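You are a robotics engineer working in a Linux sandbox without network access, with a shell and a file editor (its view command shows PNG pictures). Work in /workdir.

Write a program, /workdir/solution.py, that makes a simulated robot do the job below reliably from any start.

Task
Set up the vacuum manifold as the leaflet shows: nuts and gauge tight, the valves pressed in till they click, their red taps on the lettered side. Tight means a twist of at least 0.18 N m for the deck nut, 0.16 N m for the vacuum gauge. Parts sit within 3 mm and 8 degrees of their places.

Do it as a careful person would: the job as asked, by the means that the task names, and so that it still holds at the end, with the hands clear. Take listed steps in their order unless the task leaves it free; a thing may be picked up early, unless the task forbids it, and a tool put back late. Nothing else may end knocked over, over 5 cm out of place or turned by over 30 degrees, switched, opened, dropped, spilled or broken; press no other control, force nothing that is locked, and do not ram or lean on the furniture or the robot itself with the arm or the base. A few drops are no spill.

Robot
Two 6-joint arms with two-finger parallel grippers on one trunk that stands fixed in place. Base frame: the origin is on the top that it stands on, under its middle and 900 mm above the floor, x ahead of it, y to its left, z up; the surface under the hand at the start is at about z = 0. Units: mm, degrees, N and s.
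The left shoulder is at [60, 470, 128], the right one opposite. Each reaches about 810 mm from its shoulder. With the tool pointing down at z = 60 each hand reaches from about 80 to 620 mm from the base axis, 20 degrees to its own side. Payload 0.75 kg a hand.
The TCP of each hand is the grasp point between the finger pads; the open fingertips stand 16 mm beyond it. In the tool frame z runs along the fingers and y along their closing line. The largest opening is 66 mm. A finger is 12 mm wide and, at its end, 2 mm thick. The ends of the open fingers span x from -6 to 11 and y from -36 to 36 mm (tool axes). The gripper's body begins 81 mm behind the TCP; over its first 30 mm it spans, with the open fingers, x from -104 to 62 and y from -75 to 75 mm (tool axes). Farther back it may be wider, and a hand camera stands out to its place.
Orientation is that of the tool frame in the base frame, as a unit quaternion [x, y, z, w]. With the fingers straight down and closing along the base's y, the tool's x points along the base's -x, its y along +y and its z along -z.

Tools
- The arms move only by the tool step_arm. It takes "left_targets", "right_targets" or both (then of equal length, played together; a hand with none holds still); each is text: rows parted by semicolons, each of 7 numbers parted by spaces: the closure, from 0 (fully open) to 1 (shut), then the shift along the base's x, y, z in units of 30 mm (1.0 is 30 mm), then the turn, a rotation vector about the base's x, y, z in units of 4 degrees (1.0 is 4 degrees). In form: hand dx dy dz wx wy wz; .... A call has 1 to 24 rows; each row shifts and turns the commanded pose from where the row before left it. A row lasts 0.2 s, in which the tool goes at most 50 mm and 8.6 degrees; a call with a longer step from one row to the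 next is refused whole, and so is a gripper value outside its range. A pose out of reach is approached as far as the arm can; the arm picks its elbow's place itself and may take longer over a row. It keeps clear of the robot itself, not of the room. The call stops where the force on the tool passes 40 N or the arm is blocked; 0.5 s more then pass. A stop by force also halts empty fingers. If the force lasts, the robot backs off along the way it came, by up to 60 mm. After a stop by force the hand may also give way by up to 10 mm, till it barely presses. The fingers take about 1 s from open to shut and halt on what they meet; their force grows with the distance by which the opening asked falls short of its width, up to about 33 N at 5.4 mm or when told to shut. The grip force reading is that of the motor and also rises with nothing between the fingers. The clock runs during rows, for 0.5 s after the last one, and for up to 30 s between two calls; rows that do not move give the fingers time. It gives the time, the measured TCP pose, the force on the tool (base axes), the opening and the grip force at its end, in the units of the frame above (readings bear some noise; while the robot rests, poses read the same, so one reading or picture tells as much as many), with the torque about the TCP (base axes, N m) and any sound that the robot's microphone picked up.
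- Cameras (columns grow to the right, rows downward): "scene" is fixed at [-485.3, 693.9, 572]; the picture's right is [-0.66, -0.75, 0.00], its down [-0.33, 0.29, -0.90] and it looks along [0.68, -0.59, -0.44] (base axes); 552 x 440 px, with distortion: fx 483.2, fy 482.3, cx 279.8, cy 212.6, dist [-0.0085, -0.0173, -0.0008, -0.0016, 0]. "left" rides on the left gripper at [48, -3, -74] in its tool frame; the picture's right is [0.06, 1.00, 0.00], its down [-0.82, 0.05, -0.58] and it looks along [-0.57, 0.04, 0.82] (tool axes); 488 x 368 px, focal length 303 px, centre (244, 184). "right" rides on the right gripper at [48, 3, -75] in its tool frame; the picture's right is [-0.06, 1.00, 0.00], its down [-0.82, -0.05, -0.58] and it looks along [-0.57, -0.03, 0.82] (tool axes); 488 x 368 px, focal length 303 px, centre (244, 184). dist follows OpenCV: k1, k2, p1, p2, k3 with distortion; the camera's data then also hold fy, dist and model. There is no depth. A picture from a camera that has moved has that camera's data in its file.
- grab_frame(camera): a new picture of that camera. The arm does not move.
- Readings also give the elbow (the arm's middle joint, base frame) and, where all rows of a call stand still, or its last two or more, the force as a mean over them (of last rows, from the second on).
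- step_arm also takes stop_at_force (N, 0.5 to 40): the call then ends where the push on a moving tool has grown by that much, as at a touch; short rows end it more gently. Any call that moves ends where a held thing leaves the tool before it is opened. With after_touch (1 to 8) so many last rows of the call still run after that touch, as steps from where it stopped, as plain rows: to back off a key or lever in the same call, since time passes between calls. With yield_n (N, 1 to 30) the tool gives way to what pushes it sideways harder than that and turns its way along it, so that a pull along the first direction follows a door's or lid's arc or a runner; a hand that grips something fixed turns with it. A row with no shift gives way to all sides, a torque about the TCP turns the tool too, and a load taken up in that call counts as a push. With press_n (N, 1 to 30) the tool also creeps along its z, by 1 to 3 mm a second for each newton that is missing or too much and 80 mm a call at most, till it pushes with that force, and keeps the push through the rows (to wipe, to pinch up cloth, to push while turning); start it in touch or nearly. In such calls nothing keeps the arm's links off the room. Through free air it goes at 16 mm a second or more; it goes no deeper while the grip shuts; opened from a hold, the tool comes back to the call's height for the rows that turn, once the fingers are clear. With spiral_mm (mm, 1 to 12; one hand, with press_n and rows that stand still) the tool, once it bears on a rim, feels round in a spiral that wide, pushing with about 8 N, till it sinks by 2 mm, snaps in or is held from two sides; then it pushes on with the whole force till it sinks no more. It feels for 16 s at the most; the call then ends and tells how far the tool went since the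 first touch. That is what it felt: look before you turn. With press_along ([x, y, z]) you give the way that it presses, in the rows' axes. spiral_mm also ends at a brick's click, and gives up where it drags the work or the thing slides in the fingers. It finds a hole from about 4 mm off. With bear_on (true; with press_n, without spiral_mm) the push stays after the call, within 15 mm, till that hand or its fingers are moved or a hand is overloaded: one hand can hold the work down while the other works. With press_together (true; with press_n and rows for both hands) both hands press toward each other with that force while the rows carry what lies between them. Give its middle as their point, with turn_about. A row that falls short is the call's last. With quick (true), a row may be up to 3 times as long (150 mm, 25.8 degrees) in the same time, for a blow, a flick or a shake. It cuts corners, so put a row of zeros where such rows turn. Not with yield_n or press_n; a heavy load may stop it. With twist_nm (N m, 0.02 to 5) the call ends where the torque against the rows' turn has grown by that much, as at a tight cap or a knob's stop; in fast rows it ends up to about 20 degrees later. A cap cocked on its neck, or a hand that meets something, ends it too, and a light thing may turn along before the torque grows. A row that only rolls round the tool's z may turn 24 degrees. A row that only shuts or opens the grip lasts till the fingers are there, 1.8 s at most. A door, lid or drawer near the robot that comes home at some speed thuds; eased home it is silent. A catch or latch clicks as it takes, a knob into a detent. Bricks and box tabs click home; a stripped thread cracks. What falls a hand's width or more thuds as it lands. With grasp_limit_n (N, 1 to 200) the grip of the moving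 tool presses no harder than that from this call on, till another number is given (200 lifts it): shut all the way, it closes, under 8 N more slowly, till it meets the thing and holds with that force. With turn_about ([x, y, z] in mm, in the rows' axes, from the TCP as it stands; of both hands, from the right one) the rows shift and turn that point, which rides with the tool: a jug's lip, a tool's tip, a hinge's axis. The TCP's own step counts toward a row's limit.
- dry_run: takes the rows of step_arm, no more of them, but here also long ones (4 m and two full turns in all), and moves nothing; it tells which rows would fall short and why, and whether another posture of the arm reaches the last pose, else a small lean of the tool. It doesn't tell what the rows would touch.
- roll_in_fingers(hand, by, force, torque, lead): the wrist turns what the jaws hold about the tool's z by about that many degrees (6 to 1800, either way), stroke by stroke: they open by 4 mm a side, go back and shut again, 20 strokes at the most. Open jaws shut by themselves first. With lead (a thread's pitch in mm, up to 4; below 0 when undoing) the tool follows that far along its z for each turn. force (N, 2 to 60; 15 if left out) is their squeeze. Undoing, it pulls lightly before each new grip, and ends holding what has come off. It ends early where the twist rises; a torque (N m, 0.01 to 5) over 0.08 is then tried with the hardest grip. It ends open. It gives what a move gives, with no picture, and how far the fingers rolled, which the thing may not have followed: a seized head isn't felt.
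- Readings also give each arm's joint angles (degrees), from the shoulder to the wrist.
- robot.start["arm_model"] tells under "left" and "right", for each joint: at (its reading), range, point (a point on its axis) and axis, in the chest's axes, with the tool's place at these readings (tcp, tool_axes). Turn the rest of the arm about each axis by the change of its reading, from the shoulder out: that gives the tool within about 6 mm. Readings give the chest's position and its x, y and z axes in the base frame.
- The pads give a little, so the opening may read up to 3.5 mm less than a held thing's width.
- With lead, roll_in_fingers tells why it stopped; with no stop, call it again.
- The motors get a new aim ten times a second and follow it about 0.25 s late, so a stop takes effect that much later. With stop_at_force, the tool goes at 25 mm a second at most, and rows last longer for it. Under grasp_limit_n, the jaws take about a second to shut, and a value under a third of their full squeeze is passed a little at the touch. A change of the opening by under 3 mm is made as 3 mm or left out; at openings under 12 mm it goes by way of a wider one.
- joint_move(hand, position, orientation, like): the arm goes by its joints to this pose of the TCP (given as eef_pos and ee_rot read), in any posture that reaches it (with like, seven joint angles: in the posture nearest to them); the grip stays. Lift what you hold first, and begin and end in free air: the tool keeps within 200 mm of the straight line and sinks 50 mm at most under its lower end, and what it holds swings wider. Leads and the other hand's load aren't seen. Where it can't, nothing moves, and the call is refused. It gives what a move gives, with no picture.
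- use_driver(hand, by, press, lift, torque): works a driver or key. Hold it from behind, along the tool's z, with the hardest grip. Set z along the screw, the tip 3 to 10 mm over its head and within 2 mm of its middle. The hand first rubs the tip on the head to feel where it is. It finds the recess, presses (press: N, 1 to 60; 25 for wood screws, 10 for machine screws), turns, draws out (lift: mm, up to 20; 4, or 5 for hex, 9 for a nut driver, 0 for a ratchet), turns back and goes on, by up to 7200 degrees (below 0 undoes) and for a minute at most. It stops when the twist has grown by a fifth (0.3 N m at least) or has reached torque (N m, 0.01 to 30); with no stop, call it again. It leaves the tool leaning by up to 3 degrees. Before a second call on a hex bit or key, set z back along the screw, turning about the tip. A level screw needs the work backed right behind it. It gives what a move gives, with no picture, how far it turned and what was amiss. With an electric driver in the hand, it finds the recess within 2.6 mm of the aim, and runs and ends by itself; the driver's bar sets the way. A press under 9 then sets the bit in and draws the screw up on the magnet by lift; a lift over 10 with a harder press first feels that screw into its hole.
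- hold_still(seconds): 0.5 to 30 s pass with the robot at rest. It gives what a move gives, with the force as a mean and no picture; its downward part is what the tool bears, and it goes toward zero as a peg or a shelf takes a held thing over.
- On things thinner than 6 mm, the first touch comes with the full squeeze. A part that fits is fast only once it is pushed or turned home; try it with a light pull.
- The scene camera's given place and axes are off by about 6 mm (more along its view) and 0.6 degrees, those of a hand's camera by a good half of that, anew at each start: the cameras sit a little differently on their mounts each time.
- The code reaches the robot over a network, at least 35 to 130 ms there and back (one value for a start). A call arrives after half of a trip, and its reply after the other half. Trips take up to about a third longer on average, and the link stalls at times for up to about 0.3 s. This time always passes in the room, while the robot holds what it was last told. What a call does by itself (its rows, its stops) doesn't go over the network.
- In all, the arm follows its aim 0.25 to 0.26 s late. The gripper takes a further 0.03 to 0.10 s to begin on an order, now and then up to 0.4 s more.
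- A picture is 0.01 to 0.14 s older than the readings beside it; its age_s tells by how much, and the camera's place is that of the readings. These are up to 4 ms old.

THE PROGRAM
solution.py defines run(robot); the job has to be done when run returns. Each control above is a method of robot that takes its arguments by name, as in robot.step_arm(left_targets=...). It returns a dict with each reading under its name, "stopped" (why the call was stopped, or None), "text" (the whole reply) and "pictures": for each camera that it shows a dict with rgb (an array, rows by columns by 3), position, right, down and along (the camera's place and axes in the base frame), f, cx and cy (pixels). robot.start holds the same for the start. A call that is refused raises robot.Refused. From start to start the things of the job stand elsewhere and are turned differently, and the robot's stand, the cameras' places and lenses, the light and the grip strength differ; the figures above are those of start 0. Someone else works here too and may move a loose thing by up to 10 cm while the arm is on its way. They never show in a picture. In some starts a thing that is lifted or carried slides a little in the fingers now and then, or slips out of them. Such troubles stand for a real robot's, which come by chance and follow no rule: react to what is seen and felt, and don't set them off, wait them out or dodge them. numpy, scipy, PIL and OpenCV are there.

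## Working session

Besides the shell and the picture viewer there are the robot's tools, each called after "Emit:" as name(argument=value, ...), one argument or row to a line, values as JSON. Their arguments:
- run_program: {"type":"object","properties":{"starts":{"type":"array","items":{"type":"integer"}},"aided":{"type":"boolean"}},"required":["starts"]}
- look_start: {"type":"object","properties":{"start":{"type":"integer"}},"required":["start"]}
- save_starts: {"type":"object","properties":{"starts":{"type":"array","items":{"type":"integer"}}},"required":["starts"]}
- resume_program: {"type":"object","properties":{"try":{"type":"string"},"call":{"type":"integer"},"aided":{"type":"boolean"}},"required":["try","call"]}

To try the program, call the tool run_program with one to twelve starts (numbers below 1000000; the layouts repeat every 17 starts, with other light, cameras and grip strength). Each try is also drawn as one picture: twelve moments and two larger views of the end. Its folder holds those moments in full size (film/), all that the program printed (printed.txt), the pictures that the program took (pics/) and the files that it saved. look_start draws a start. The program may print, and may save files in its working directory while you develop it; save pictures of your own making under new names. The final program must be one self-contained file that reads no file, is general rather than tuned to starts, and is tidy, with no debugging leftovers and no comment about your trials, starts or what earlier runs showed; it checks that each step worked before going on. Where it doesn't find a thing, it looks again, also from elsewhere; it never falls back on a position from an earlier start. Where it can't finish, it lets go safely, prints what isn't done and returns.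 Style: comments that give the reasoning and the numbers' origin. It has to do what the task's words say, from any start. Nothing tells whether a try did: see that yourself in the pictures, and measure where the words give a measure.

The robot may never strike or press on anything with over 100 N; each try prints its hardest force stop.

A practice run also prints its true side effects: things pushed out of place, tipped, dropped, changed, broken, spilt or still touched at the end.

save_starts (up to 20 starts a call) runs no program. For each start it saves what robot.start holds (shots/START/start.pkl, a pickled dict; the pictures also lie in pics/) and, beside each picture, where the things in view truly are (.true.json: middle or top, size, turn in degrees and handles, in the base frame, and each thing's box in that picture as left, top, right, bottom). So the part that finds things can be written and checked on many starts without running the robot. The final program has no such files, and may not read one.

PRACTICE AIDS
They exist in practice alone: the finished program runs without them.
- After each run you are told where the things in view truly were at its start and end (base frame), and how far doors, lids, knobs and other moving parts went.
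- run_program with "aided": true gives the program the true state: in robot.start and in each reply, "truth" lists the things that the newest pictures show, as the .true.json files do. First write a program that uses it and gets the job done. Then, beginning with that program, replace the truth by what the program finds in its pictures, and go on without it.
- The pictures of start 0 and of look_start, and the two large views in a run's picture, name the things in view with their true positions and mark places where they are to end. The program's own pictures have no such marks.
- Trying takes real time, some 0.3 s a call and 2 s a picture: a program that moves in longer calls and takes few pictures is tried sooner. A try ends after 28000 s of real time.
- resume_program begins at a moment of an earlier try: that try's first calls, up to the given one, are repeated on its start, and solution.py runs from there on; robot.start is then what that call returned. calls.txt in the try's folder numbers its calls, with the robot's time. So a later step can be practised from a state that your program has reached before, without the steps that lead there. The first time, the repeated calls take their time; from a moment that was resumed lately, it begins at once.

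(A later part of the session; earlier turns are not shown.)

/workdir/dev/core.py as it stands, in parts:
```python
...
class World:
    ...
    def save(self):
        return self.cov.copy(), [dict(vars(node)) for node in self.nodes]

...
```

```bash
cd /workdir; cat src/f_bench.py; cat dev/v.py; cat dev/dbg.py
```

```text
# ---------------------------------------------------------------------------- finding things

BENCH_LOW, BENCH_HIGH = np.array([10, -440]), np.array([540, 610])     # where the hands can work
ON_BENCH = spread((25, 25, .2), (.1, .1, 8))       # just found: only the bench's plane is certain
NUDGED = spread((2, 2, .1), (.03, .03, .7))        # what a touch does to a loose thing
IN_RACK = spread(.4, (1.5, 1.5, 3))
LET_GO = spread((.7, .7, 3), (3, 3, 5))            # in its seat, but perhaps not right home
TUMBLED = spread((15, 15, 8), 6)                   # dropped, and leaning on something
LYING = spread((10, 10, .7), (5, 3, 8))            # fallen over on the bench
# Each arm's views (x, y, z, yaw) of its half of the bench; they overlap and differ in direction.
VIEWS = {"left": ((250, 330, 230, -90), (260, 380, 220, 0), (320, 440, 220, 90), (330, 300, 240, 90),
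                  (140, 140, 210, 0), (260, 200, 240, -90), (330, 200, 240, -140)),
         "right": ((250, -160, 260, 90), (250, -260, 260, 90), (250, -350, 260, 90),
                   (330, -240, 200, 0), (260, -260, 200, 170), (330, -230, 200, -70),
                   (200, -120, 200, 20))}
PARKED = {"left": (300, 380, 220, 0), "right": (300, -380, 220, 30)}

# How a part is gripped: the height of the finger tips on it, the opening beforehand, what the
# opening then reads, where the camera may look (in the part's axes), how the tool may lean, how
# far from the middle it may be, and the greatest squeeze, which is less for thin-walled parts.
Hold = namedtuple("Hold", "z opening width yaws leans shifts force", defaults=[(0,), (0,), 200])
ROUND = tuple(range(-180, 180, 15))
STAND_OFF = at(15, 0, -80)                    # from this far back the camera sees the part whole


def grip_pose(hold, yaw, lean, shift=(0, 0, 0)):
    """The tool in the part's frame.  The tips end 17 mm beyond the TCP, 2.4 mm off its axis."""
    return at(*shift) @ pointing(0, 0, hold.z, yaw, lean) @ at(-2.4, 0, -17)


def grips_on(hold, pose):
    """The ways (yaw, lean, shift) to grip a part at this pose.

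    The hand can lean 50 degrees before its body meets the bench.  So it takes a lying part aslant
    from the top end, and leans the other way to fit it.  From straight above it can only move it.
    """
    if tilt_of(pose) < 40:
        return [(yaw, lean, (shift, 0, 0)) for shift, lean, yaw in product(hold.shifts, hold.leans, hold.yaws)]
    tilt, upward = round(np.arccos(pose[2, 2]) / DEG), round(bearing(pose[2]))
    shift = tuple((5 * UP - 2 * pose[2, :3]).round())         # clear of a tap, and past the axis
    return [(upward, lean - tilt, shift) for lean in (50, 35, 0)] + [(upward + 180, tilt, shift)]


class Bench:
    """The things of the job, and the ways to find them."""

    def __init__(self, robot):
        self.robot, self.world = robot, World()
        world = self.world
        self.base = Node(world, "manifold base", base_shape())
        self.deck = Node(world, "deck", deck_shape(), Hold(2.5, 66, 57.6, (0, 180), (0,), (0, -20, 20, -40, 40)))
        # The trough is held by its middle wall; leaning, the camera sees past the fingers.
        self.trough = Node(world, "waste trough", trough_shape(), Hold(27, 36, 11, (-90, 90), (20,)))
        self.gauge = Node(world, "gauge", gauge_shape(), Hold(14, 66, 42, ROUND, (0, 20)))
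        self.rack = Node(world, "valve rack", rack_shape(45))
        self.funnel_rack = Node(world, "funnel rack", rack_shape(22.3), Hold(4, 62, 44, (0, 180), (0,), (0, -20, 20)))
        self.nuts = [Node(world, f"nut {k + 1}", nut_shape(), Hold(3, 46, 24.8, ROUND)) for k in range(2)]
        self.valves, self.columns, self.funnels = (
            [Node(world, f"{name} {k + 1}", shape, hold) for k in range(4)] for name, shape, hold in (
                ("valve", valve_shape(), Hold(24, 32, 13, (90,))),
                ("column", column_shape(), Hold(19, 32, 13, ROUND, force=12)),
                ("funnel", funnel_shape(), Hold(33, 40, 22, ROUND, (15, 25), force=18))))
        for k, x in enumerate(RACK_HOLES):
            for part, rack, hole in ((self.valves[k], self.rack, at(x, -22.5, 8.2, -90)),
                                     (self.columns[k], self.rack, at(x, 22.5, 8.2)),
                                     (self.funnels[k], self.funnel_rack, at(x, 0, 5))):
                part.put(rack, hole, IN_RACK).seats[rack] = hole
        self.falls, self.homes, self.failed_grips = {}, {}, Counter()
        self.left, self.right = Arm(robot, world, "left"), Arm(robot, world, "right")

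    def other(self, arm):
        return self.right if arm is self.left else self.left

    def park(self, arm):
        if np.hypot(*(arm.pose()[:2, 3] - PARKED[arm.side][:2])) > 20:
            arm.travel(pointing(*PARKED[arm.side]), self.safe_height(arm))

    def look(self, arm, wanted=None, ignored=None):
        """Take a picture and learn from it; returns it with the stacks that fitted."""
        picture = arm.photo()
        return picture, self.world.update(picture, arm.camera, wanted, ignored)

    def turns_of(self, thing):
        """The turns that a search has to try, given the thing's symmetry."""
        if thing.hold and thing.hold.yaws is ROUND:
            return [0]
        if thing in (self.base, self.rack) and not thing.known:
            return np.arange(-180, 180, 2.5)
        return yaw_of(thing.pose()) + np.arange(-90, 90, 2.5)

    def find(self, thing, arm, picture):
        """Search a picture for a thing, and keep the place that fits best."""
        world, camera, last = self.world, arm.camera.pose(), thing.pose()
        before, turns = world.save(), self.turns_of(thing)
        places = [(None, on_bench(last), ON_BENCH)]
        if not thing.known:
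            places += [(support, seat, LET_GO) for support, seat in thing.seats.items()]
            places += [(None, at(z=z) @ on_bench(last), TUMBLED) for z in np.arange(15, last[2, 3], 20)[:3]]
        stack = thing.put(None, np.eye(4), ON_BENCH).stack()
        middle = camera[:2, 3] + 200 * camera[:2, 2]
        low, high = np.maximum(middle - 280, BENCH_LOW), np.minimum(middle + 280, BENCH_HIGH)
        for place in picture.scan(camera, [(part.shape, part.pose()) for part in stack
                                           if part.pose()[2, 3] < STUD_TOP], low, high, turns):
            places.append((None, place, ON_BENCH))
            if thing is self.base:            # its body looks the same from both ends
                places.append((None, place @ at(2 * BODY_X, yaw=180), ON_BENCH))
        for fall in self.falls.get(thing, []):
            rest = thing.shape.lying(*fall)
            places += [(None, place @ rest, LYING, inv(rest)) for place in
                       picture.scan(camera, [(thing.shape, rest)], low, high, range(0, 360, 10))]
        unplaced, best, best_score = world.save(), None, 0
        for place in places:
            thing.put(*place)
            shown, met = sum((world.match(picture, arm.camera, stack, .6, 1) or {}).values(), np.zeros(2))
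            origin = thing.pose()[None, :3, 3]
            free = thing.parent or self.clearance(origin * (1, 1, 0) + UP, stack, []) > 0 or origin[0, 2] > 8
            if free and met > 35 and met - .5 * shown > best_score:
                best, best_score = world.save(), met - .5 * shown
            world.restore(unplaced)
        world.restore(best or before)
        return best is not None

    def search(self, arm, things, views):
        """Look from view to view until these things are found; returns those that are not."""
        arm.set_opening(FULL_OPENING)
        for view in views:
            arm.travel(pointing(*view), max(view[2], self.safe_height(arm)))
            picture, _ = self.look(arm)
            things = [thing for thing in things if not self.find(thing, arm, picture)]
            if not things:
                break
        return things

    def views_of(self, arm, place):
        """Views from several sides that have this place on the bench in their middle."""
        outward = place - arm.links.shoulder
        yaws = bearing(outward) + np.array([0, 70, -70, 140, -140])
        back = max(110, np.hypot(*outward[:2]) - 480)
        views = [(*apply(at(*place[:2], 0, yaw), (-back, 0, 190)), yaw) for yaw in yaws]
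        return [view for view in views if arm.posture_for(pointing(*view)) is not None
                and self.clearance(apply(pointing(*view), hand_points(FULL_OPENING)), []) > 15]

    def in_place(self, arm, thing):
        """Whether a loose thing still stands where it was; if not, it is found again."""
        was = thing.pose()
        thing.loosen(NUDGED, frame(was[:3, :3].T))
        picture, fitted = self.look(arm, thing)
        if thing in fitted:
            return np.linalg.norm(gap(was, thing.pose())[:3]) < 15
        if arm.held or not self.find(thing, arm, picture):       # what it holds blocks the view
            self.relocate(thing, arm)
        return False

    def relocate(self, thing, first):
        """Search round a thing's last place and then all over, with either hand that is empty."""
        for arm in first, self.other(first):
            if not arm.held:
                self.park(self.other(arm))
                if not self.search(arm, [thing], self.views_of(arm, thing.pose()[:3, 3]) + list(VIEWS[arm.side])):
                    return self.park(self.other(first))
        raise Trouble(f"cannot find the {thing.name}")

    def safe_height(self, arm):
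        """A height of the TCP at which the fingers and their load pass 30 mm over all parts."""
        load = arm.held.stack() if arm.held else []
        tops = [part.pose()[2, 3] + part.shape.corners()[1, 2] for part in self.world.parts()
                if not part.root().parent]
        hang = [arm.pose()[2, 3] - part.pose()[2, 3] for part in load]
        return max(tops + [STUD_TOP]) + max(hang + [20]) + 30

    def clearance(self, points, ignored, fixtures=FIXTURES):
        """How far these points stay from all that stands on the bench."""
        parts = [part for part in self.world.parts() if part not in ignored and not part.root().parent]
        return distance(points, fixtures + [(part.pose(), box) for part in parts
                                            for box in part.shape.bulk or [part.shape.corners()]])

    def best_grip(self, arm, part, pose, ignored):
        """The grip on a part at this pose that is in reach and leaves most room: merit, grip."""
        best, hold, hand = (-np.inf, None), part.hold, hand_points(part.hold.opening)
        for yaw, lean, shift in grips_on(hold, pose):
            tool = pose @ grip_pose(hold, yaw, lean, shift)
            # Beyond 20 mm more room is of no use; then a central, upright, unwound grip is better.
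            room = min(self.clearance(apply(tool, hand), ignored),
                       distance(apply(tool @ STAND_OFF, hand), FIXTURES), 20)
            merit = room - abs(lean) / 5 - abs(shift[0]) / 2 - 6 * self.failed_grips[part, (yaw, lean, shift)]
            if merit > best[0]:
                angles = arm.posture_for(tool @ STAND_OFF)
                if angles is not None and arm.posture_for(at(z=45) @ tool) is not None:
                    best = max(best, (merit - abs(angles[5]) / 50, (yaw, lean, shift)), key=lambda b: b[0])
        return best


# v.py cols scale run/name ... : montage of overlays
import sys,cv2,numpy as np,glob
cols=int(sys.argv[1]);sc=float(sys.argv[2]);ims=[];run=None
for a in sys.argv[3:]:
    if 'start' in a: run=a;continue
    if a[0]=='p': f=glob.glob(f'/workdir/runs/{run}/pics/{int(a[1:]):03d}_*.png')[0];im=cv2.resize(cv2.imread(f)[::-1,::-1],None,fx=2,fy=2,interpolation=cv2.INTER_CUBIC)
    else:
        n=int(a.rstrip('hfs'));im=cv2.imread(f'/workdir/runs/{run}/o{n:04d}{a[len(str(n)):]}.jpg')
    im=cv2.resize(im,None,fx=sc,fy=sc,interpolation=cv2.INTER_AREA);cv2.putText(im,run[-8:]+' '+a,(5,18),0,.6,(0,255,255),2);ims.append(im)
while len(ims)%cols: ims.append(ims[0]*0)
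cv2.imwrite('/workdir/dev/m.png',np.vstack([np.hstack(ims[i:i+cols]) for i in range(0,len(ims),cols)]))
import core
from core import *
np.set_printoptions(precision=2,suppress=True,linewidth=200)
def overlay(world,pic,cam,sc=2,parts=None):
    im=cv2.resize(np.clip(pic.rgb*1.2,0,255).astype(np.uint8)[:,:,::-1],None,fx=sc,fy=sc,interpolation=cv2.INTER_CUBIC)
    for part,(P,uv,n,k) in world.sightings(pic,cam,parts or world.parts()).items():
        off=pic.search(uv,n,k,3)[0]
        for p,o in zip(uv,np.abs(off).min(1)): cv2.circle(im,tuple(((p+.5)*sc*16-8).astype(int).tolist()),6*sc,(0,255,0) if o<.9 else (0,255,255) if o<2 else (0,0,255),-1,cv2.LINE_AA,4)
    return im[::-1,::-1].copy()
def ps(T): return '(%.1f %.1f %.1f yaw %.1f tilt %.1f)'%(*T[:3,3],yaw_of(T),tilt_of(T))
def cs(c): return ' '.join('%s:%d/%d'%(p.name,v[1],v[0]) for p,v in c.items())
def grid(ims,cols):
    ims=list(ims)
    while len(ims)%cols: ims.append(np.zeros_like(ims[0]))
    return np.vstack([np.hstack(ims[i:i+cols]) for i in range(0,len(ims),cols)])
import pickle,time,os,sys,traceback
class Tap:
    """robot wrapper: counts and logs calls"""
    def __init__(s,robot,n=0): s.r=robot;s.start=robot.start;s.Refused=robot.Refused;s.n=n;s.log=[('start',{},robot.start)];s.verbose=False
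    def __getattr__(s,name):
        def call(**kw):
            r=getattr(s.r,name)(**kw);s.n+=1;s.log.append((name,kw,r));return r
        return call
    def dump(s): pickle.dump(s.log,open('log.pkl','wb'))
class Replay:
    Refused=RuntimeError
    def __init__(s,f): s.log=pickle.load(open(f,'rb'));s.start=s.log[0][2];s.n=0
    def __getattr__(s,name):
        def call(**kw):
            s.n+=1;assert s.log[s.n][0]==name,(s.n,name,s.log[s.n][0]);return s.log[s.n][2]
        return call
def walk(b,rp):
    """yield (arm,picture) for each logged hand picture"""
    while rp.n+1<len(rp.log):
        name,kw,r=rp.log[rp.n+1]
        if name=='grab_frame' and kw['camera']!='scene':
            arm=getattr(b,kw['camera']);yield arm,arm.photo()
        else:
            rp.n+=1
            if 'left_eef_pos' in r: b.left.note(r);b.right.note(r)
def survey(b):
    for arm,views,want in((b.right,((250,-160,260,90),(250,-260,260,90),(250,-350,260,90)),[b.trough,b.funnel_rack,b.gauge,*b.nuts]),(b.left,((190,130,260,0),(250,330,230,-90),(260,380,220,0),(320,440,220,90)),[b.base,b.deck,b.rack])):
        for v in views:
            arm.travel(pointing(*v),220);pic,c=b.look(arm)
            for th in want:
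                if not th.known: b.find(th,arm,pic)
def freeze(b,name):
    t=b.robot;b.robot=b.left.robot=b.right.robot=None;tr=b.troubles;b.troubles=None
    pickle.dump((t.n,b),open(name+'.pkl','wb'));print('== state',name,'call',t.n)
    b.robot=b.left.robot=b.right.robot=t;b.troubles=tr
def thaw(robot,path):
    n,b=pickle.load(open('/workdir/runs/'+path+'.pkl','rb'));t=Tap(robot,n);b.robot=b.left.robot=b.right.robot=t
    for p in b.world.nodes:
        f=getattr(core,p.name.replace('manifold ','').replace('waste ','').split(' ')[0]+'_shape',None)
        if f and 'rack' not in p.name: p.shape=f()
    b.troubles=(Trouble,robot.Refused,np.linalg.LinAlgError)
    if not hasattr(b,'failed_grips'):
        b.failed_grips=Counter();b.left.calibrated=b.right.calibrated=True
        for p in b.world.nodes:
            p.seats={};p.source=None
            if p.hold: p.hold=Hold(*p.hold)
        for r,d in b.racked.items():
            for p,l in d.items(): p.seats[r]=l
    new={p.name:p for p in Job(type('R',(),dict(start=pickle.load(open('/workdir/runs/'+path.split('/')[0]+'/log.pkl','rb'))[0][2],Refused=RuntimeError))).world.nodes if p.name} if 'pictures' in pickle.load(open('/workdir/runs/'+path.split('/')[0]+'/log.pkl','rb'))[0][2] else {}
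    for p in b.world.nodes:
        if p.name in new:
            p.hold=new[p.name].hold
            for k,v in vars(new[p.name]).items():
                if not hasattr(p,k): setattr(p,k,v)
    for a in (b.left,b.right):
        if not hasattr(a,'heard'): a.heard=''
        if not hasattr(a,'top'): a.top=a.links.angles
        if not hasattr(a,'commanded'): a.commanded=a.links.read_pose(a.links.angles)[:3,:3]
    return t,b
def see(b,arm,tag=''):
    pic,c=b.look(arm);cv2.imwrite(f'o{b.robot.n:03d}{tag}.png',overlay(b.world,pic,arm.camera));print(b.robot.n,tag,cs(c));return pic,c
def st(arm,T=None,tag=''):
    r=arm.reply;h=arm.side
    print(arm.robot.n,tag,'t%.0f'%r['time'],'err' if T is not None else 'at',gap(T,arm.pose())/spread(1,1) if T is not None else ps(arm.pose()),'F',np.array(r[h+'_wrist_force']),'w',r[h+'_gripper_width'],r[h+'_gripper_force'],r['stopped'] or '',r.get('sound') or '')
def extra(r): print('   >',' | '.join(l for l in r['text'].split('\n') if not l.startswith(('left_','right_','time','chest','truth'))))
def _trace(s,miss,turn): print('      settle',miss,turn)

# ---- instrumentation for the whole job
def short(t): return (t or '').replace('the force on the tool','F').replace(' (left hand)','').replace(' (right hand)','').split(';')[0].replace('stopped in row','row').replace('changed by as much as was asked','')[:60]
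def instrument(level=1):
    if getattr(core,'_instr',0): return
    core._instr=1
    def wrap_(cls,name,after=None,before=None):
        f=getattr(cls,name)
        def g(self,*a,**k):
            if before: before(self,*a,**k)
            r=f(self,*a,**k)
            if after: after(self,r,*a,**k)
            return r
        setattr(cls,name,g)
    def head(arm): return '%d t%.0f %s'%(arm.robot.n,arm.reply['time'],arm.side[0])
    def save(b,pic,arm,tag=''): cv2.imwrite(f'o{b.robot.n:04d}{tag}.jpg',overlay(b.world,pic,arm.camera))
    def a_look(b,r,arm,*a):
        save(b,r[0],arm);print(head(arm),'look',' '.join('%s:%.2f/%d'%(t.name,sc,sum(v[0] for v in c.values())) for t in r[1] for sc,c in [b.world.agreement(r[0],arm.camera,[p for p in t.stack() if p is not (a[1:] or [0])[0]])]).replace('manifold ','').replace('waste ','').replace('funnel ','f').replace('valve ','v').replace('column ','c').replace('nut ','n'))
    wrap_(core.Bench,'look',a_look)
    def a_find(b,r,th,arm,pic):
        if r: save(b,pic,arm,'f')
        print(head(arm),'find',th.name,ps(th.pose()) if r else 'NO')
    wrap_(core.Bench,'find',a_find)
    def a_hold(b,r,arm):
        pic=r[0];p=arm.held;sc,c=b.world.agreement(pic,arm.camera,[p]);save(b,pic,arm,'h')
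        print(head(arm),'hold' if r[1] else 'hold NOT',cs(c),'%.2f'%sc,'in tool',p.local[:3,3],'tilt %.1f'%tilt_of(p.local),'w',arm.opening)
    wrap_(core.Hands,'see_hold',a_hold)
    def a_send(arm,r,steps,**o):
        q=arm.reply;snd=[l for l in q['text'].split('\n') if not l.startswith(('left_','right_','time','chest','truth','stopped','left joints','right joints'))]
        if q['stopped'] or any(k in o for k in('press_n','twist_nm','stop_at_force')) or q.get('sound'):
            print(head(arm),' '.join(f'{k[:6]}={v:.3g}' for k,v in o.items() if k!='press_along'),'tips',apply(arm.pose(),(0,0,17)),'F',np.array(q[arm.side+'_wrist_force']),'Tz',q[arm.side+'_wrist_torque'][2],'j6 %.0f'%arm.rolled(),'w',arm.opening,short(q['stopped']),' | '.join(snd)[:160])
    wrap_(core.Arm,'send',a_send)
    def a_lower(b,r,arm,place,force): print(head(arm),'lower -> height %.1f'%r,'miss',gap(place,arm.held.pose())[:2])
    wrap_(core.Hands,'lower',a_lower)
    def a_appr(arm,r,target,point=(0,0,15),*a,**k): print(head(arm),'approach miss',gap(target@at(*point),arm.pose()@at(*point))/spread(1,1))
    wrap_(core.Arm,'approach',a_appr)
    wrap_(core.Hands,'pick',lambda b,r,arm,p:print(head(arm),'PICKED',p.name,'w',arm.opening,'heading %.0f'%heading(arm.pose()),'lean %.0f'%tilt_of(arm.pose())))
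    wrap_(core.Arm,'photo',lambda arm,pic:setattr(core,'_pic',pic))
    def a_seated(b,r,arm,goal):
        sc,c=b.world.agreement(core._pic,arm.camera,[goal.part])
        save(b,core._pic,arm,'s');print(head(arm),'SEAT',cs(c),'%.2f'%sc,r,'base',ps(b.base.pose()))
    wrap_(core.Hands,'misfit',a_seated)
    def say(*a):
        e=sys.exc_info()[2]
        print(*a,*(['BACKOFF',' > '.join('%s:%d'%(f.name,f.lineno) for f in traceback.extract_tb(e) if f.name not in('g','drive'))] if e else []))
    core.print=say
    f0=core.World.match
    def match(w,pic,cam,stack,*a,**k):
        r=f0(w,pic,cam,stack,*a,**k)
        if sys._getframe(1).f_code.co_name=='update' and not r and k.get('rounds')==2: print('   no match',stack[0].root().name,'%.2f'%w.agreement(pic,cam,stack)[0])
        return r
    core.World.match=match
    wrap_(core.Hands,'set_down',before=lambda b,arm,spot:print(head(arm),'set down at',ps(spot)))
def drive(robot,state=None,first=None,last=None):
    instrument();import shutil;shutil.copy('/workdir/dev/core.py','core_used.py')
    if state: t,b=thaw(robot,state)
    else: t=Tap(robot);b=Job(t)
    steps=b.steps();names=[n for n,_ in steps]
    try:
        for name,step in steps[names.index(first) if first else 0:names.index(last)+1 if last else None]:
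            print('=====',name)
            if not b.insist(name,step): print('TROUBLE gave up');b.stop();break
            freeze(b,name.replace(' ',''))
    except Exception as e:
        print('TROUBLE',e);print(' > '.join('%s:%d'%(f.name,f.lineno) for f in traceback.extract_tb(e.__traceback__) if f.name not in('g','drive')))
    finally: t.dump();sys.stdout.flush()
    return t,b
def rel(b,part,other):
    J=World.relative(part,other);return np.sqrt(np.diag(J@b.world.cov@J.T))/spread(1,1)
class Hybrid:
    """logged replies from call n0 to call n1, then the live robot"""
    def __init__(s,robot,run,n0,n1): s.r=robot;s.Refused=robot.Refused;s.start=robot.start;s.l=pickle.load(open(f'/workdir/runs/{run}/log.pkl','rb'));s.k=n0;s.n1=n1
    def __getattr__(s,name):
        def call(**kw):
            s.k+=1
            if s.k<=s.n1:
                assert s.l[s.k][0]==name,(s.k,name);return s.l[s.k][2]
            return getattr(s.r,name)(**kw)
        return call
def falls(b):
    b.falls={}
    for parts, f in (([b.gauge], [(51,), (90,)]), (b.nuts + b.funnels, [(90,)]),(b.columns, [(87,)]), (b.valves, [(90, 0), (90, 180), (105, 90)])): b.falls.update(dict.fromkeys(parts, f))
```

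```bash
cd /workdir; cat src/c_vision.py; python - <<'E'
from PIL import Image
d='runs/048_start68/pics/'
n=['000_scene','004_left','007_left','010_left','012_left','015_left','018_left','020_left','055_left']
W=Image.new('RGB',(488*3,368*3))
for i,k in enumerate(n):
    W.paste(Image.open(d+k+'.png').convert('RGB').resize((488,368)),((i%3)*488,(i//3)*368))
W.save('dev/m.png')
E
```

```text
# ---------------------------------------------------------------------------- pictures

class Picture:
    """A hand camera's picture, white-balanced, with the searches for edges in it."""

    def __init__(self, data):
        rgb = data["rgb"].astype(np.float32)
        sample = rgb[::4, ::4].reshape(-1, 3)
        light = sample.mean(1)
        grey = (light >= np.median(light)) & (np.ptp(sample, axis=1) < .4 * light + 1)
        # Most of what is bright is the grey bench or white paper: scale that to a neutral 150.
        white = np.median(sample[grey] if grey.sum() > 50 else sample, 0) + 1
        self.rgb = cv2.GaussianBlur(rgb * (150 / white).astype(np.float32), (0, 0), .6)
        self.focal = data["f"]
        self.centre = np.array([data["cx"], data["cy"]]) - .5      # in pixel indices
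        self.size = np.array(rgb.shape[1::-1])
        self.fingers = np.zeros(rgb.shape[:2], np.uint8)
        self.slopes = [cv2.Sobel(self.rgb, -1, *order, scale=.25) @ TINT.T for order in ((1, 0), (0, 1))]

    def project(self, points):
        return points[..., :2] / np.maximum(points[..., 2:], 1) * self.focal + self.centre

    def mask_fingers(self, tool_in_camera, opening):
        for side in (-1, 1):
            outline = self.project(apply(tool_in_camera, finger_outline(opening, side)))
            below = outline[1] + 3 * (outline[0] - outline[1])
            polygon = np.vstack([below, outline, (outline[-1, 0], below[1])])
            cv2.fillPoly(self.fingers, [polygon.round().astype(np.int32)], 1)
        self.fingers = cv2.dilate(self.fingers, np.ones((7, 7)))

    def shows(self, pixels):
        inside = ((pixels > 3) & (pixels < self.size - 4)).all(-1)
        u, v = np.moveaxis(np.clip(pixels.round().astype(int), 0, self.size - 1), -1, 0)
        return inside & (self.fingers[v, u] == 0)

    def normals(self, pose, points, along, outward):
        """The pixels of edge points and the edges' outward normals there."""
        pixels = self.project(apply(pose, points))
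        along, outward = (self.project(apply(pose, points + .05 * v)) - pixels
                          for v in (along, outward))
        normal = along[:, ::-1] * (1, -1) / (np.linalg.norm(along, axis=1)[:, None] + 1e-9)
        return pixels, normal * np.where((normal * outward).sum(1) < 0, -1, 1)[:, None]

    def visible(self, shape, pose, screens=()):
        """A shape's edge points that show, about 2.5 px apart: points, pixels, normals, kinds.

        The poses are in the camera's frame; screens are other shapes with theirs.
        """
        eye = inv(pose)[:3, 3]
        rows = shape.edges(eye)
        sight = eye - rows[:, :3]
        sight /= np.linalg.norm(sight, axis=1)[:, None]
        facing = np.array([(rows[:, k:k + 3] * sight).sum(1) for k in (6, 9)])
        rows[:, 15] = np.where(facing.min(0) > 0, rows[:, 16], rows[:, 15])
        seen = apply(pose, rows[:, :3])
        rows = rows[(facing.max(0) > .03) & (rows[:, 15] != NONE) & (seen[:, 2] > 20)
                    & self.shows(self.project(seen))]
        for other, other_pose in [(shape, pose), *screens]:
            if len(rows):
                back = inv(other_pose)
                rows = rows[~other.hides(apply(back @ pose, rows[:, :3]), back[:3, 3])]
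        pixels, normal = self.normals(pose, rows[:, :3], rows[:, 3:6], rows[:, 12:15])
        keep = np.unique(np.c_[pixels // 2.5, rows[:, 17]], axis=0, return_index=True)[1]
        return rows[keep, :3], pixels[keep], normal[keep], rows[keep, 15].astype(int)

    def search(self, pixels, normal, kind, reach):
        """The three strongest edges of the right kind along each normal: offsets, strengths."""
        steps = np.arange(-reach - 1, reach + 1.01, .5)
        profile = 0
        for aside in (-1, 0, 1):
            line = (pixels + aside * normal[:, ::-1] * (1, -1))[:, None]
            line = (line + steps[:, None] * normal[:, None]).astype(np.float32)
            profile += cv2.remap(self.rgb, line, None, cv2.INTER_CUBIC,
                                 borderMode=cv2.BORDER_REPLICATE) / 3
        value = np.einsum("ndc,nc->nd", profile, TINT[kind])
        slope = value[:, :-2] - value[:, 2:]
        slope = np.where(kind[:, None] == ANY, np.abs(slope), slope)
        before, here, after = slope[:, :-2], slope[:, 1:-1], slope[:, 2:]
        peak = np.where((here >= before) & (here > after) & (here > 2.5), here, 0)  # over the grain
        offset = steps[2:-2] + .25 * (before - after) / np.minimum(before - 2 * here + after, -1e-6)
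        best = np.argsort(-peak, 1)[:, :3]
        strength = np.take_along_axis(peak, best, 1)
        strength[strength < .25 * strength[:, :1]] = 0
        return np.where(strength > 0, np.take_along_axis(offset, best, 1), 99), strength

    def rate(self, pixels, normal, kind):
        """The edge scores of points; the pixels may hold many tries of them, one in each row."""
        u, v = np.moveaxis(np.clip(pixels.round().astype(int), 0, self.size - 1), -1, 0)
        (du, dv), (nx, ny) = (slope[v, u, kind] for slope in self.slopes), normal.T.astype(np.float32)
        return edge_score(du * nx + dv * ny, du * ny - dv * nx, kind) * (self.fingers[v, u] == 0)

    def scan(self, camera, parts, low, high, yaws, count=4):
        """The likeliest places of a thing that stands on the bench between two corners (x, y).

        Seen from above, the plane of a level edge shifts just as the thing does.  So the picture
        is redrawn on each such plane and the edges are slid over it, turn by turn.
        """
        rows = []
        for shape, pose in parts:
            own = shape.edges(1e5 * pose[2, :3])
            own = own[(np.maximum(own[:, 6:9] @ pose[2, :3], own[:, 9:12] @ pose[2, :3]) > .3)
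                      & (np.abs(own[:, 3:6] @ pose[2, :3]) < .7) & (own[:, 15] != NONE)]
            rows.extend(np.c_[apply(pose, own[:, :3]), own[:, 12:15] @ pose[:3, :3].T, own[:, 15]])
        rows = np.array(rows)
        for shape, pose in parts:
            rows = rows[~shape.hides(apply(inv(pose), rows[:, :3]), 1e5 * pose[2, :3])]
        rows = rows[::1 + len(rows) // 200]
        layer = 1 + len(np.unique(rows[:, 2].round())) // 6      # a slanted rim would need many planes
        rows[:, 2] = (rows[:, 2] / layer).round() * layer
        cell = 2.0
        margin = int(np.linalg.norm(rows[:, :2], axis=1).max() / cell) + 2
        xs, ys = (np.arange(a - margin * cell, b + margin * cell, cell) for a, b in zip(low, high))
        grid = np.stack(np.meshgrid(xs, ys, [0.0], indexing="ij"), -1)[:, :, 0]
        nx, ny = len(xs) - 2 * margin, len(ys) - 2 * margin
        planes, maps = {}, {}

        def response(z, kind, direction):
            if z not in planes:
                pixels = self.project(apply(inv(camera), grid + UP * z))
                flat = cv2.remap(cv2.GaussianBlur(self.rgb, (0, 0), .7), pixels.astype(np.float32),
                                 None, cv2.INTER_LINEAR)
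                planes[z] = ([cv2.Sobel(flat, -1, *order, scale=.25) for order in ((0, 1), (1, 0))],
                             cv2.erode(self.shows(pixels).astype(np.uint8), np.ones((3, 3))))
            if (z, kind, direction) not in maps:
                (dx, dy), shown = planes[z]
                dx, dy = dx @ TINT[kind], dy @ TINT[kind]
                c, s = np.cos(direction * np.pi / 12), np.sin(direction * np.pi / 12)
                value = edge_score(dx * c + dy * s, dx * s - dy * c, kind).astype(np.float32)
                # A point that shows no edge counts against the place; a hidden one is neutral.
                maps[z, kind, direction] = (cv2.dilate(value, np.ones((3, 3))) - .3) * shown
            return maps[z, kind, direction]

        best, best_yaw = np.full((nx, ny), -1e9, np.float32), np.zeros((nx, ny))
        for yaw in yaws:
            turn = at(yaw=yaw)
            cells = (apply(turn, rows[:, :3])[:, :2] / cell).round().astype(int) + margin
            out = apply(turn, rows[:, 3:6])
            directions = (np.arctan2(out[:, 1], out[:, 0]) * 12 / np.pi).round().astype(int) % 24
            score = np.zeros((nx, ny), np.float32)
            for (i, j), direction, row in zip(cells, directions, rows):
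                score += response(round(row[2]), int(row[6]), direction)[i:i + nx, j:j + ny]
            score = cv2.blur(score, (3, 3))
            best_yaw[score > best] = yaw
            best = np.maximum(best, score)
        places = []
        for _ in range(count):
            i, j = np.unravel_index(best.argmax(), best.shape)
            if best[i, j] > .25 * len(rows):
                places.append(at(xs[i + margin], ys[j + margin], 0, best_yaw[i, j]))
            best[max(i - 6, 0):i + 7, max(j - 6, 0):j + 7] = -1e9
        return places


def edge_score(across, along, kind):
    """Near 1 where the colour changes clearly, straight across the edge and in the right sense."""
    across = np.where(kind == ANY, np.abs(across), np.maximum(-across, 0))
    return across ** 2 / (across ** 2 + 8 * along ** 2 + 25)
```

View /workdir/dev/m.png

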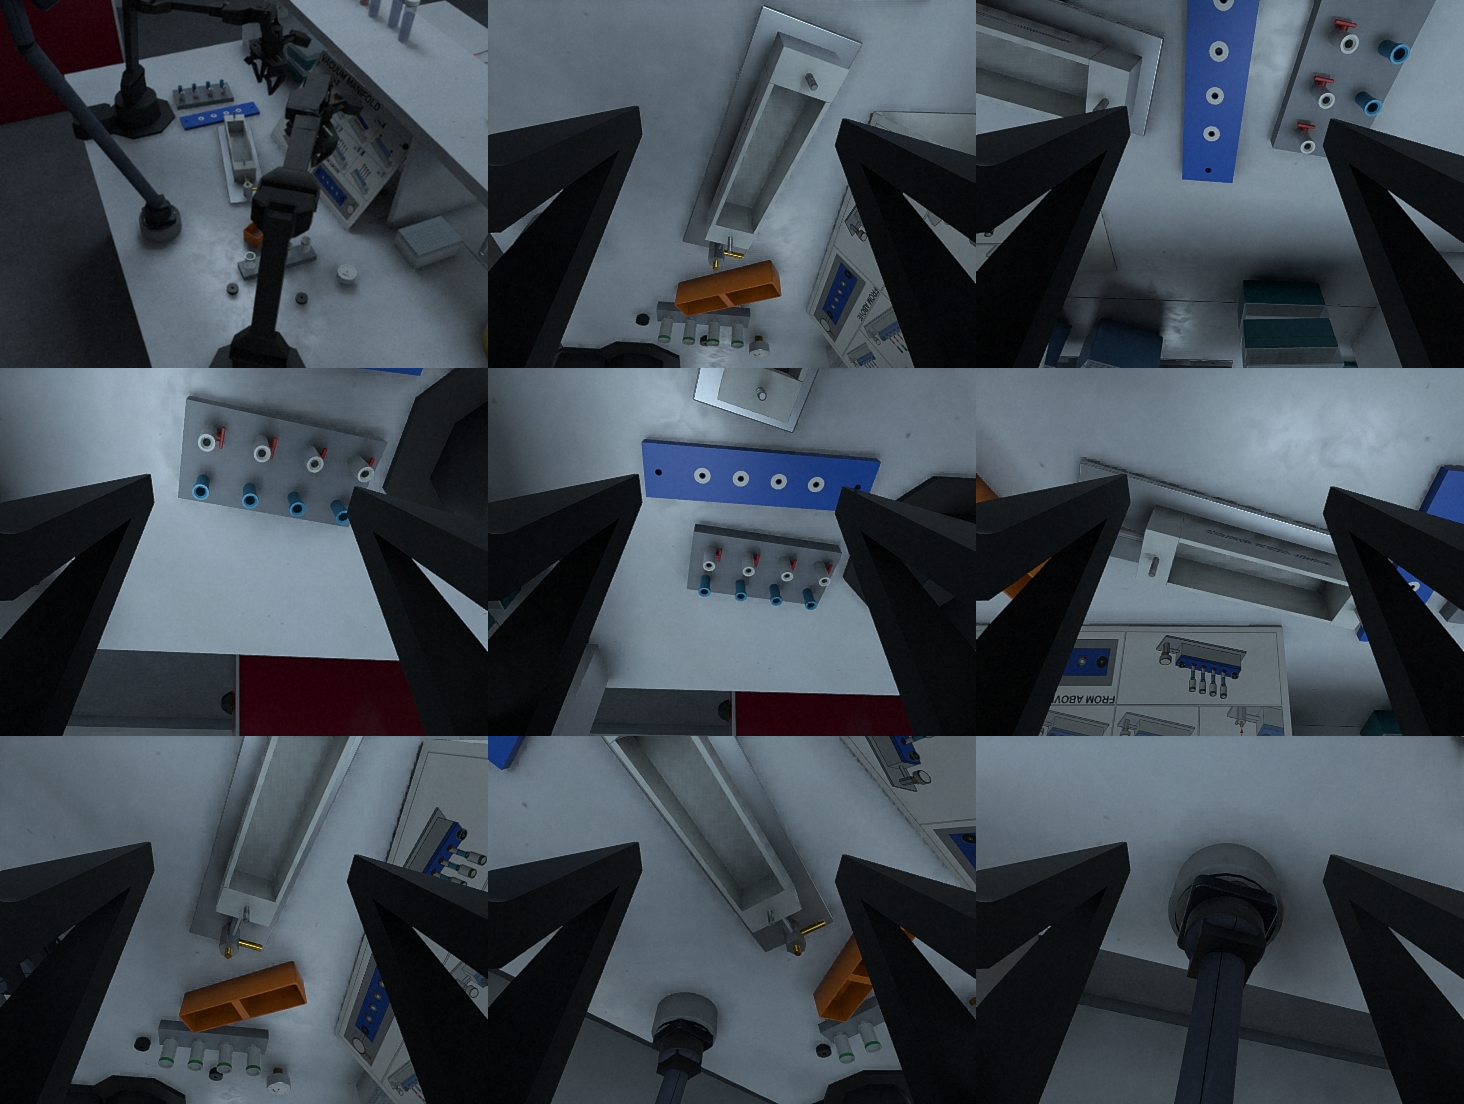

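```bash
cd /workdir; cat dev/full.py; cat dev/build.py; cat src/h_job.py
```

```text
import sys; sys.path.insert(0,'/workdir/dev')
from dbg import *
def run(robot):
    sys.stdout=open('log.txt','w',buffering=1)
    drive(robot)
import glob,sys
src=''.join(open(f).read() for f in sorted(glob.glob('/workdir/src/*.py')))
open('/workdir/dev/core.py','w').write(src.rstrip()+'\n')
if len(sys.argv)>1: open('/workdir/solution.py','w').write(src.rstrip()+'\n')
# ---------------------------------------------------------------------------- the job

# Where a part goes: its seat in the supporting part's frame, how deep it enters, under what height
# it counts as entered, where the camera looks and how far aside it first stands so as to see past
# the part (both in the base's axes).  A bulky part fills the view, so the other hand has to watch.
Goal = namedtuple("Goal", "part support seat depth rest facing aside bulky", defaults=[(0, 0), False])
THREAD = 5.5                                  # a nut or the gauge rests this high before it is turned


class Job(Hands):
    """The leaflet's steps."""

    def __init__(self, robot):
        super().__init__(robot)
        self.troubles = (Trouble, robot.Refused, np.linalg.LinAlgError)

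    def survey(self):
        for arm, things in ((self.left, [self.base, self.deck, self.rack]),
                            (self.right, [self.trough, self.funnel_rack, self.gauge, *self.nuts])):
            for thing in self.search(arm, [thing for thing in things if not thing.known], VIEWS[arm.side]):
                self.relocate(thing, self.other(arm))
            self.park(arm)
        # From now on a round part may also lie in one of these ways (tilt, roll), as its shape allows.
        for parts, falls in (([self.gauge], [(51,), (90,)]), (self.nuts + self.funnels, [(90,)]),
                             (self.columns, [(87,)]), (self.valves, [(90, 0), (90, 180), (105, 90)])):
            self.falls.update(dict.fromkeys(parts, falls))

    def stand_over(self, arm, goal):
        """Bring the empty hand to where it sees a seat as it would before picking up there."""
        hold, seat = goal.part.hold, apply(goal.support.pose(), goal.seat[:3, 3])
        self.park(self.other(arm))
        arm.travel(at(*seat, yaw_of(self.base.pose())) @ grip_pose(hold, goal.facing, hold.leans[0]) @ STAND_OFF,
                   self.safe_height(arm))

    def confirm(self, arm, goal):
        miss = self.misfit(arm, goal)
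        if goal.part.hold.yaws is ROUND:
            miss[5] = 0
        # The task allows 3 mm and 8 degrees.  A part that is down in its seat cannot be 3 mm aside,
        # so the height is judged strictly, and sideways there is room for the error of the look.
        if abs(miss[2]) > 2.8 or np.linalg.norm(miss[:2]) > 4 or np.linalg.norm(miss[3:]) > 7:
            raise Trouble(f"the {goal.part.name} does not sit right")

    def lay(self, goal):
        arm = self.left
        self.take(arm, goal.part)
        self.fit(arm, goal)
        if goal.support is not self.base:
            arm.press(3)
        self.release(arm, goal.support)
        self.confirm(arm, goal)

    def fasten(self, goal):
        part = goal.part
        arm, tips = (self.right, 16) if part is self.gauge else (self.left, 6)
        if part.parent is not self.base:
            self.take(arm, part)
            self.fit(arm, goal._replace(seat=at(z=THREAD) @ goal.seat))
            self.release(arm, self.base)
            part.put(self.base, at(z=THREAD) @ goal.seat, spread((.1, .1, 2), .1))
        self.park(self.other(arm))
        above = apply(self.base.pose() @ goal.seat, UP * (tips + 50))
        arm.travel(pointing(*above, yaw_of(self.base.pose()) + goal.facing), above[2])
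        self.screw(arm, part, goal.seat, tips)
        self.confirm(arm, goal)

    def click_in(self, goal):
        arm, valve, pushes = self.left, goal.part, 0
        if valve.parent is not self.deck:
            self.take(arm, valve)
            arm.heard = ""
            self.fit(arm, goal)
            arm.press(15)
            self.release(arm, self.deck)
        else:
            self.stand_over(arm, goal)
        for _ in range(6):
            miss = self.misfit(arm, goal)
            # It clicks at 25 N at the most, so after two harder pushes it is home even if unheard.
            if miss[2] > 2 or "snap" not in arm.heard and pushes < 2:
                self.push_home(arm, valve)
                pushes += 1
            elif abs(miss[5]) > 5:            # it turned in the fingers on the way
                self.pick(arm, valve)
                arm.roll(yaw_of(inv(self.deck.pose()) @ valve.pose()), 3)
                self.release(arm, self.deck)
            else:
                return
        raise Trouble(f"the {valve.name} does not sit right")

    def push_home(self, arm, valve):
        """The smooth valve slides in the pads at about 25 N, so push with the tips on its rim."""
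        rim = valve.pose() @ pointing(0, 0, VALVE_TOP + 2, 90) @ at(-2.4, 0, -17)
        arm.move(at(z=20) @ rim)
        arm.set_opening(6)
        arm.approach(rim, aside=7)
        arm.press(30)
        arm.move(at(z=30) @ arm.pose(), step=12)
        arm.set_opening(valve.hold.opening)

    def recheck(self, goal):
        """Work on its neighbours may have disturbed a funnel; if it is right, so is all under it."""
        try:
            self.stand_over(self.left, goal)
            self.confirm(self.left, goal)
        except Trouble:
            self.lay(goal)

    def tidy_up(self):
        """Put the funnel rack back where it stood, and take the hands away."""
        self.park(self.left)
        rack = self.funnel_rack
        if rack in self.homes:
            self.pick(self.right, rack)
            self.set_down(self.right, self.homes[rack])
            if np.linalg.norm(gap(self.homes[rack], rack.pose())[:3]) > 25:
                raise Trouble("the funnel rack is not back in its place")
        self.park(self.right)

    def back_off(self):
        """After a trouble: note what was lost, and get the hands up into free air."""
        for arm in self.left, self.right:
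            if arm.held and arm.opening < .6 * arm.held.hold.width:
                arm.held.lose()
                arm.held = None
            if not arm.held and arm.closure:
                arm.set_opening(arm.opening + 14)
            if arm.pose()[2, 3] < self.safe_height(arm):
                arm.move(arm.raised(arm.pose(), arm.pose()[2, 3] + 40), step=12)

    def insist(self, name, step):
        """Try a step a few times; each try goes on from the state that the last one left."""
        for attempt in range(6):
            try:
                if attempt:
                    self.back_off()
                step()
                return True
            except self.troubles as trouble:
                print(f"{name}: {trouble}")
        return False

    def stop(self):
        """Leave things safe when the job cannot be finished."""
        for arm in self.right, self.left:
            with suppress(*self.troubles):
                self.back_off()
            with suppress(*self.troubles):
                if arm.held:
                    self.put_back(arm)
                self.park(arm)

    def steps(self):
        base, deck_top = self.base, BODY_TOP + DECK_TOP
        goals = [(self.lay, Goal(self.trough, base, at(BODY_X, 0, 14), 46, 12, 90, bulky=True)),
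                 (self.lay, Goal(self.deck, base, at(BODY_X, 0, BODY_TOP), 24, 3.5, 0, (-40, 55)))]
        goals += [(self.fasten, Goal(nut, base, at(BODY_X + x, 0, deck_top), 6, 3.5, 90, (0, -20)))
                  for nut, x in zip(self.nuts, STUDS)]
        goals += [(self.fasten, Goal(self.gauge, base, at(POST_X, 0, POST_TOP), 5.5, 3.5, 180, (45, 0)))]
        goals += [(self.click_in, Goal(valve, self.deck, at(x, 0, 2), 10, 8, 90))
                  for valve, x in zip(self.valves, PORTS[::-1])]
        goals += [(self.lay, Goal(column, valve, at(z=31), 10, 5, 90))
                  for column, valve in zip(self.columns, self.valves)]
        goals += [(self.lay, Goal(funnel, column, at(z=23), 13, 5, 0))
                  for funnel, column in zip(self.funnels, self.columns)]
        steps = [(goal.part.name, partial(how, goal)) for how, goal in goals]
        steps += [(f"check of {goal.part.name}", partial(self.recheck, goal)) for _, goal in goals[-4:-1]]
        return [("survey", self.survey), *steps, ("tidying up", self.tidy_up)]


def run(robot):
    job = Job(robot)
    steps = job.steps()
    while steps and job.insist(*steps[0]):
        steps.pop(0)
    if steps:
        job.stop()
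        print("Not done:", ", ".join(name for name, _ in steps))
    else:
        print("The manifold is set up.")
```

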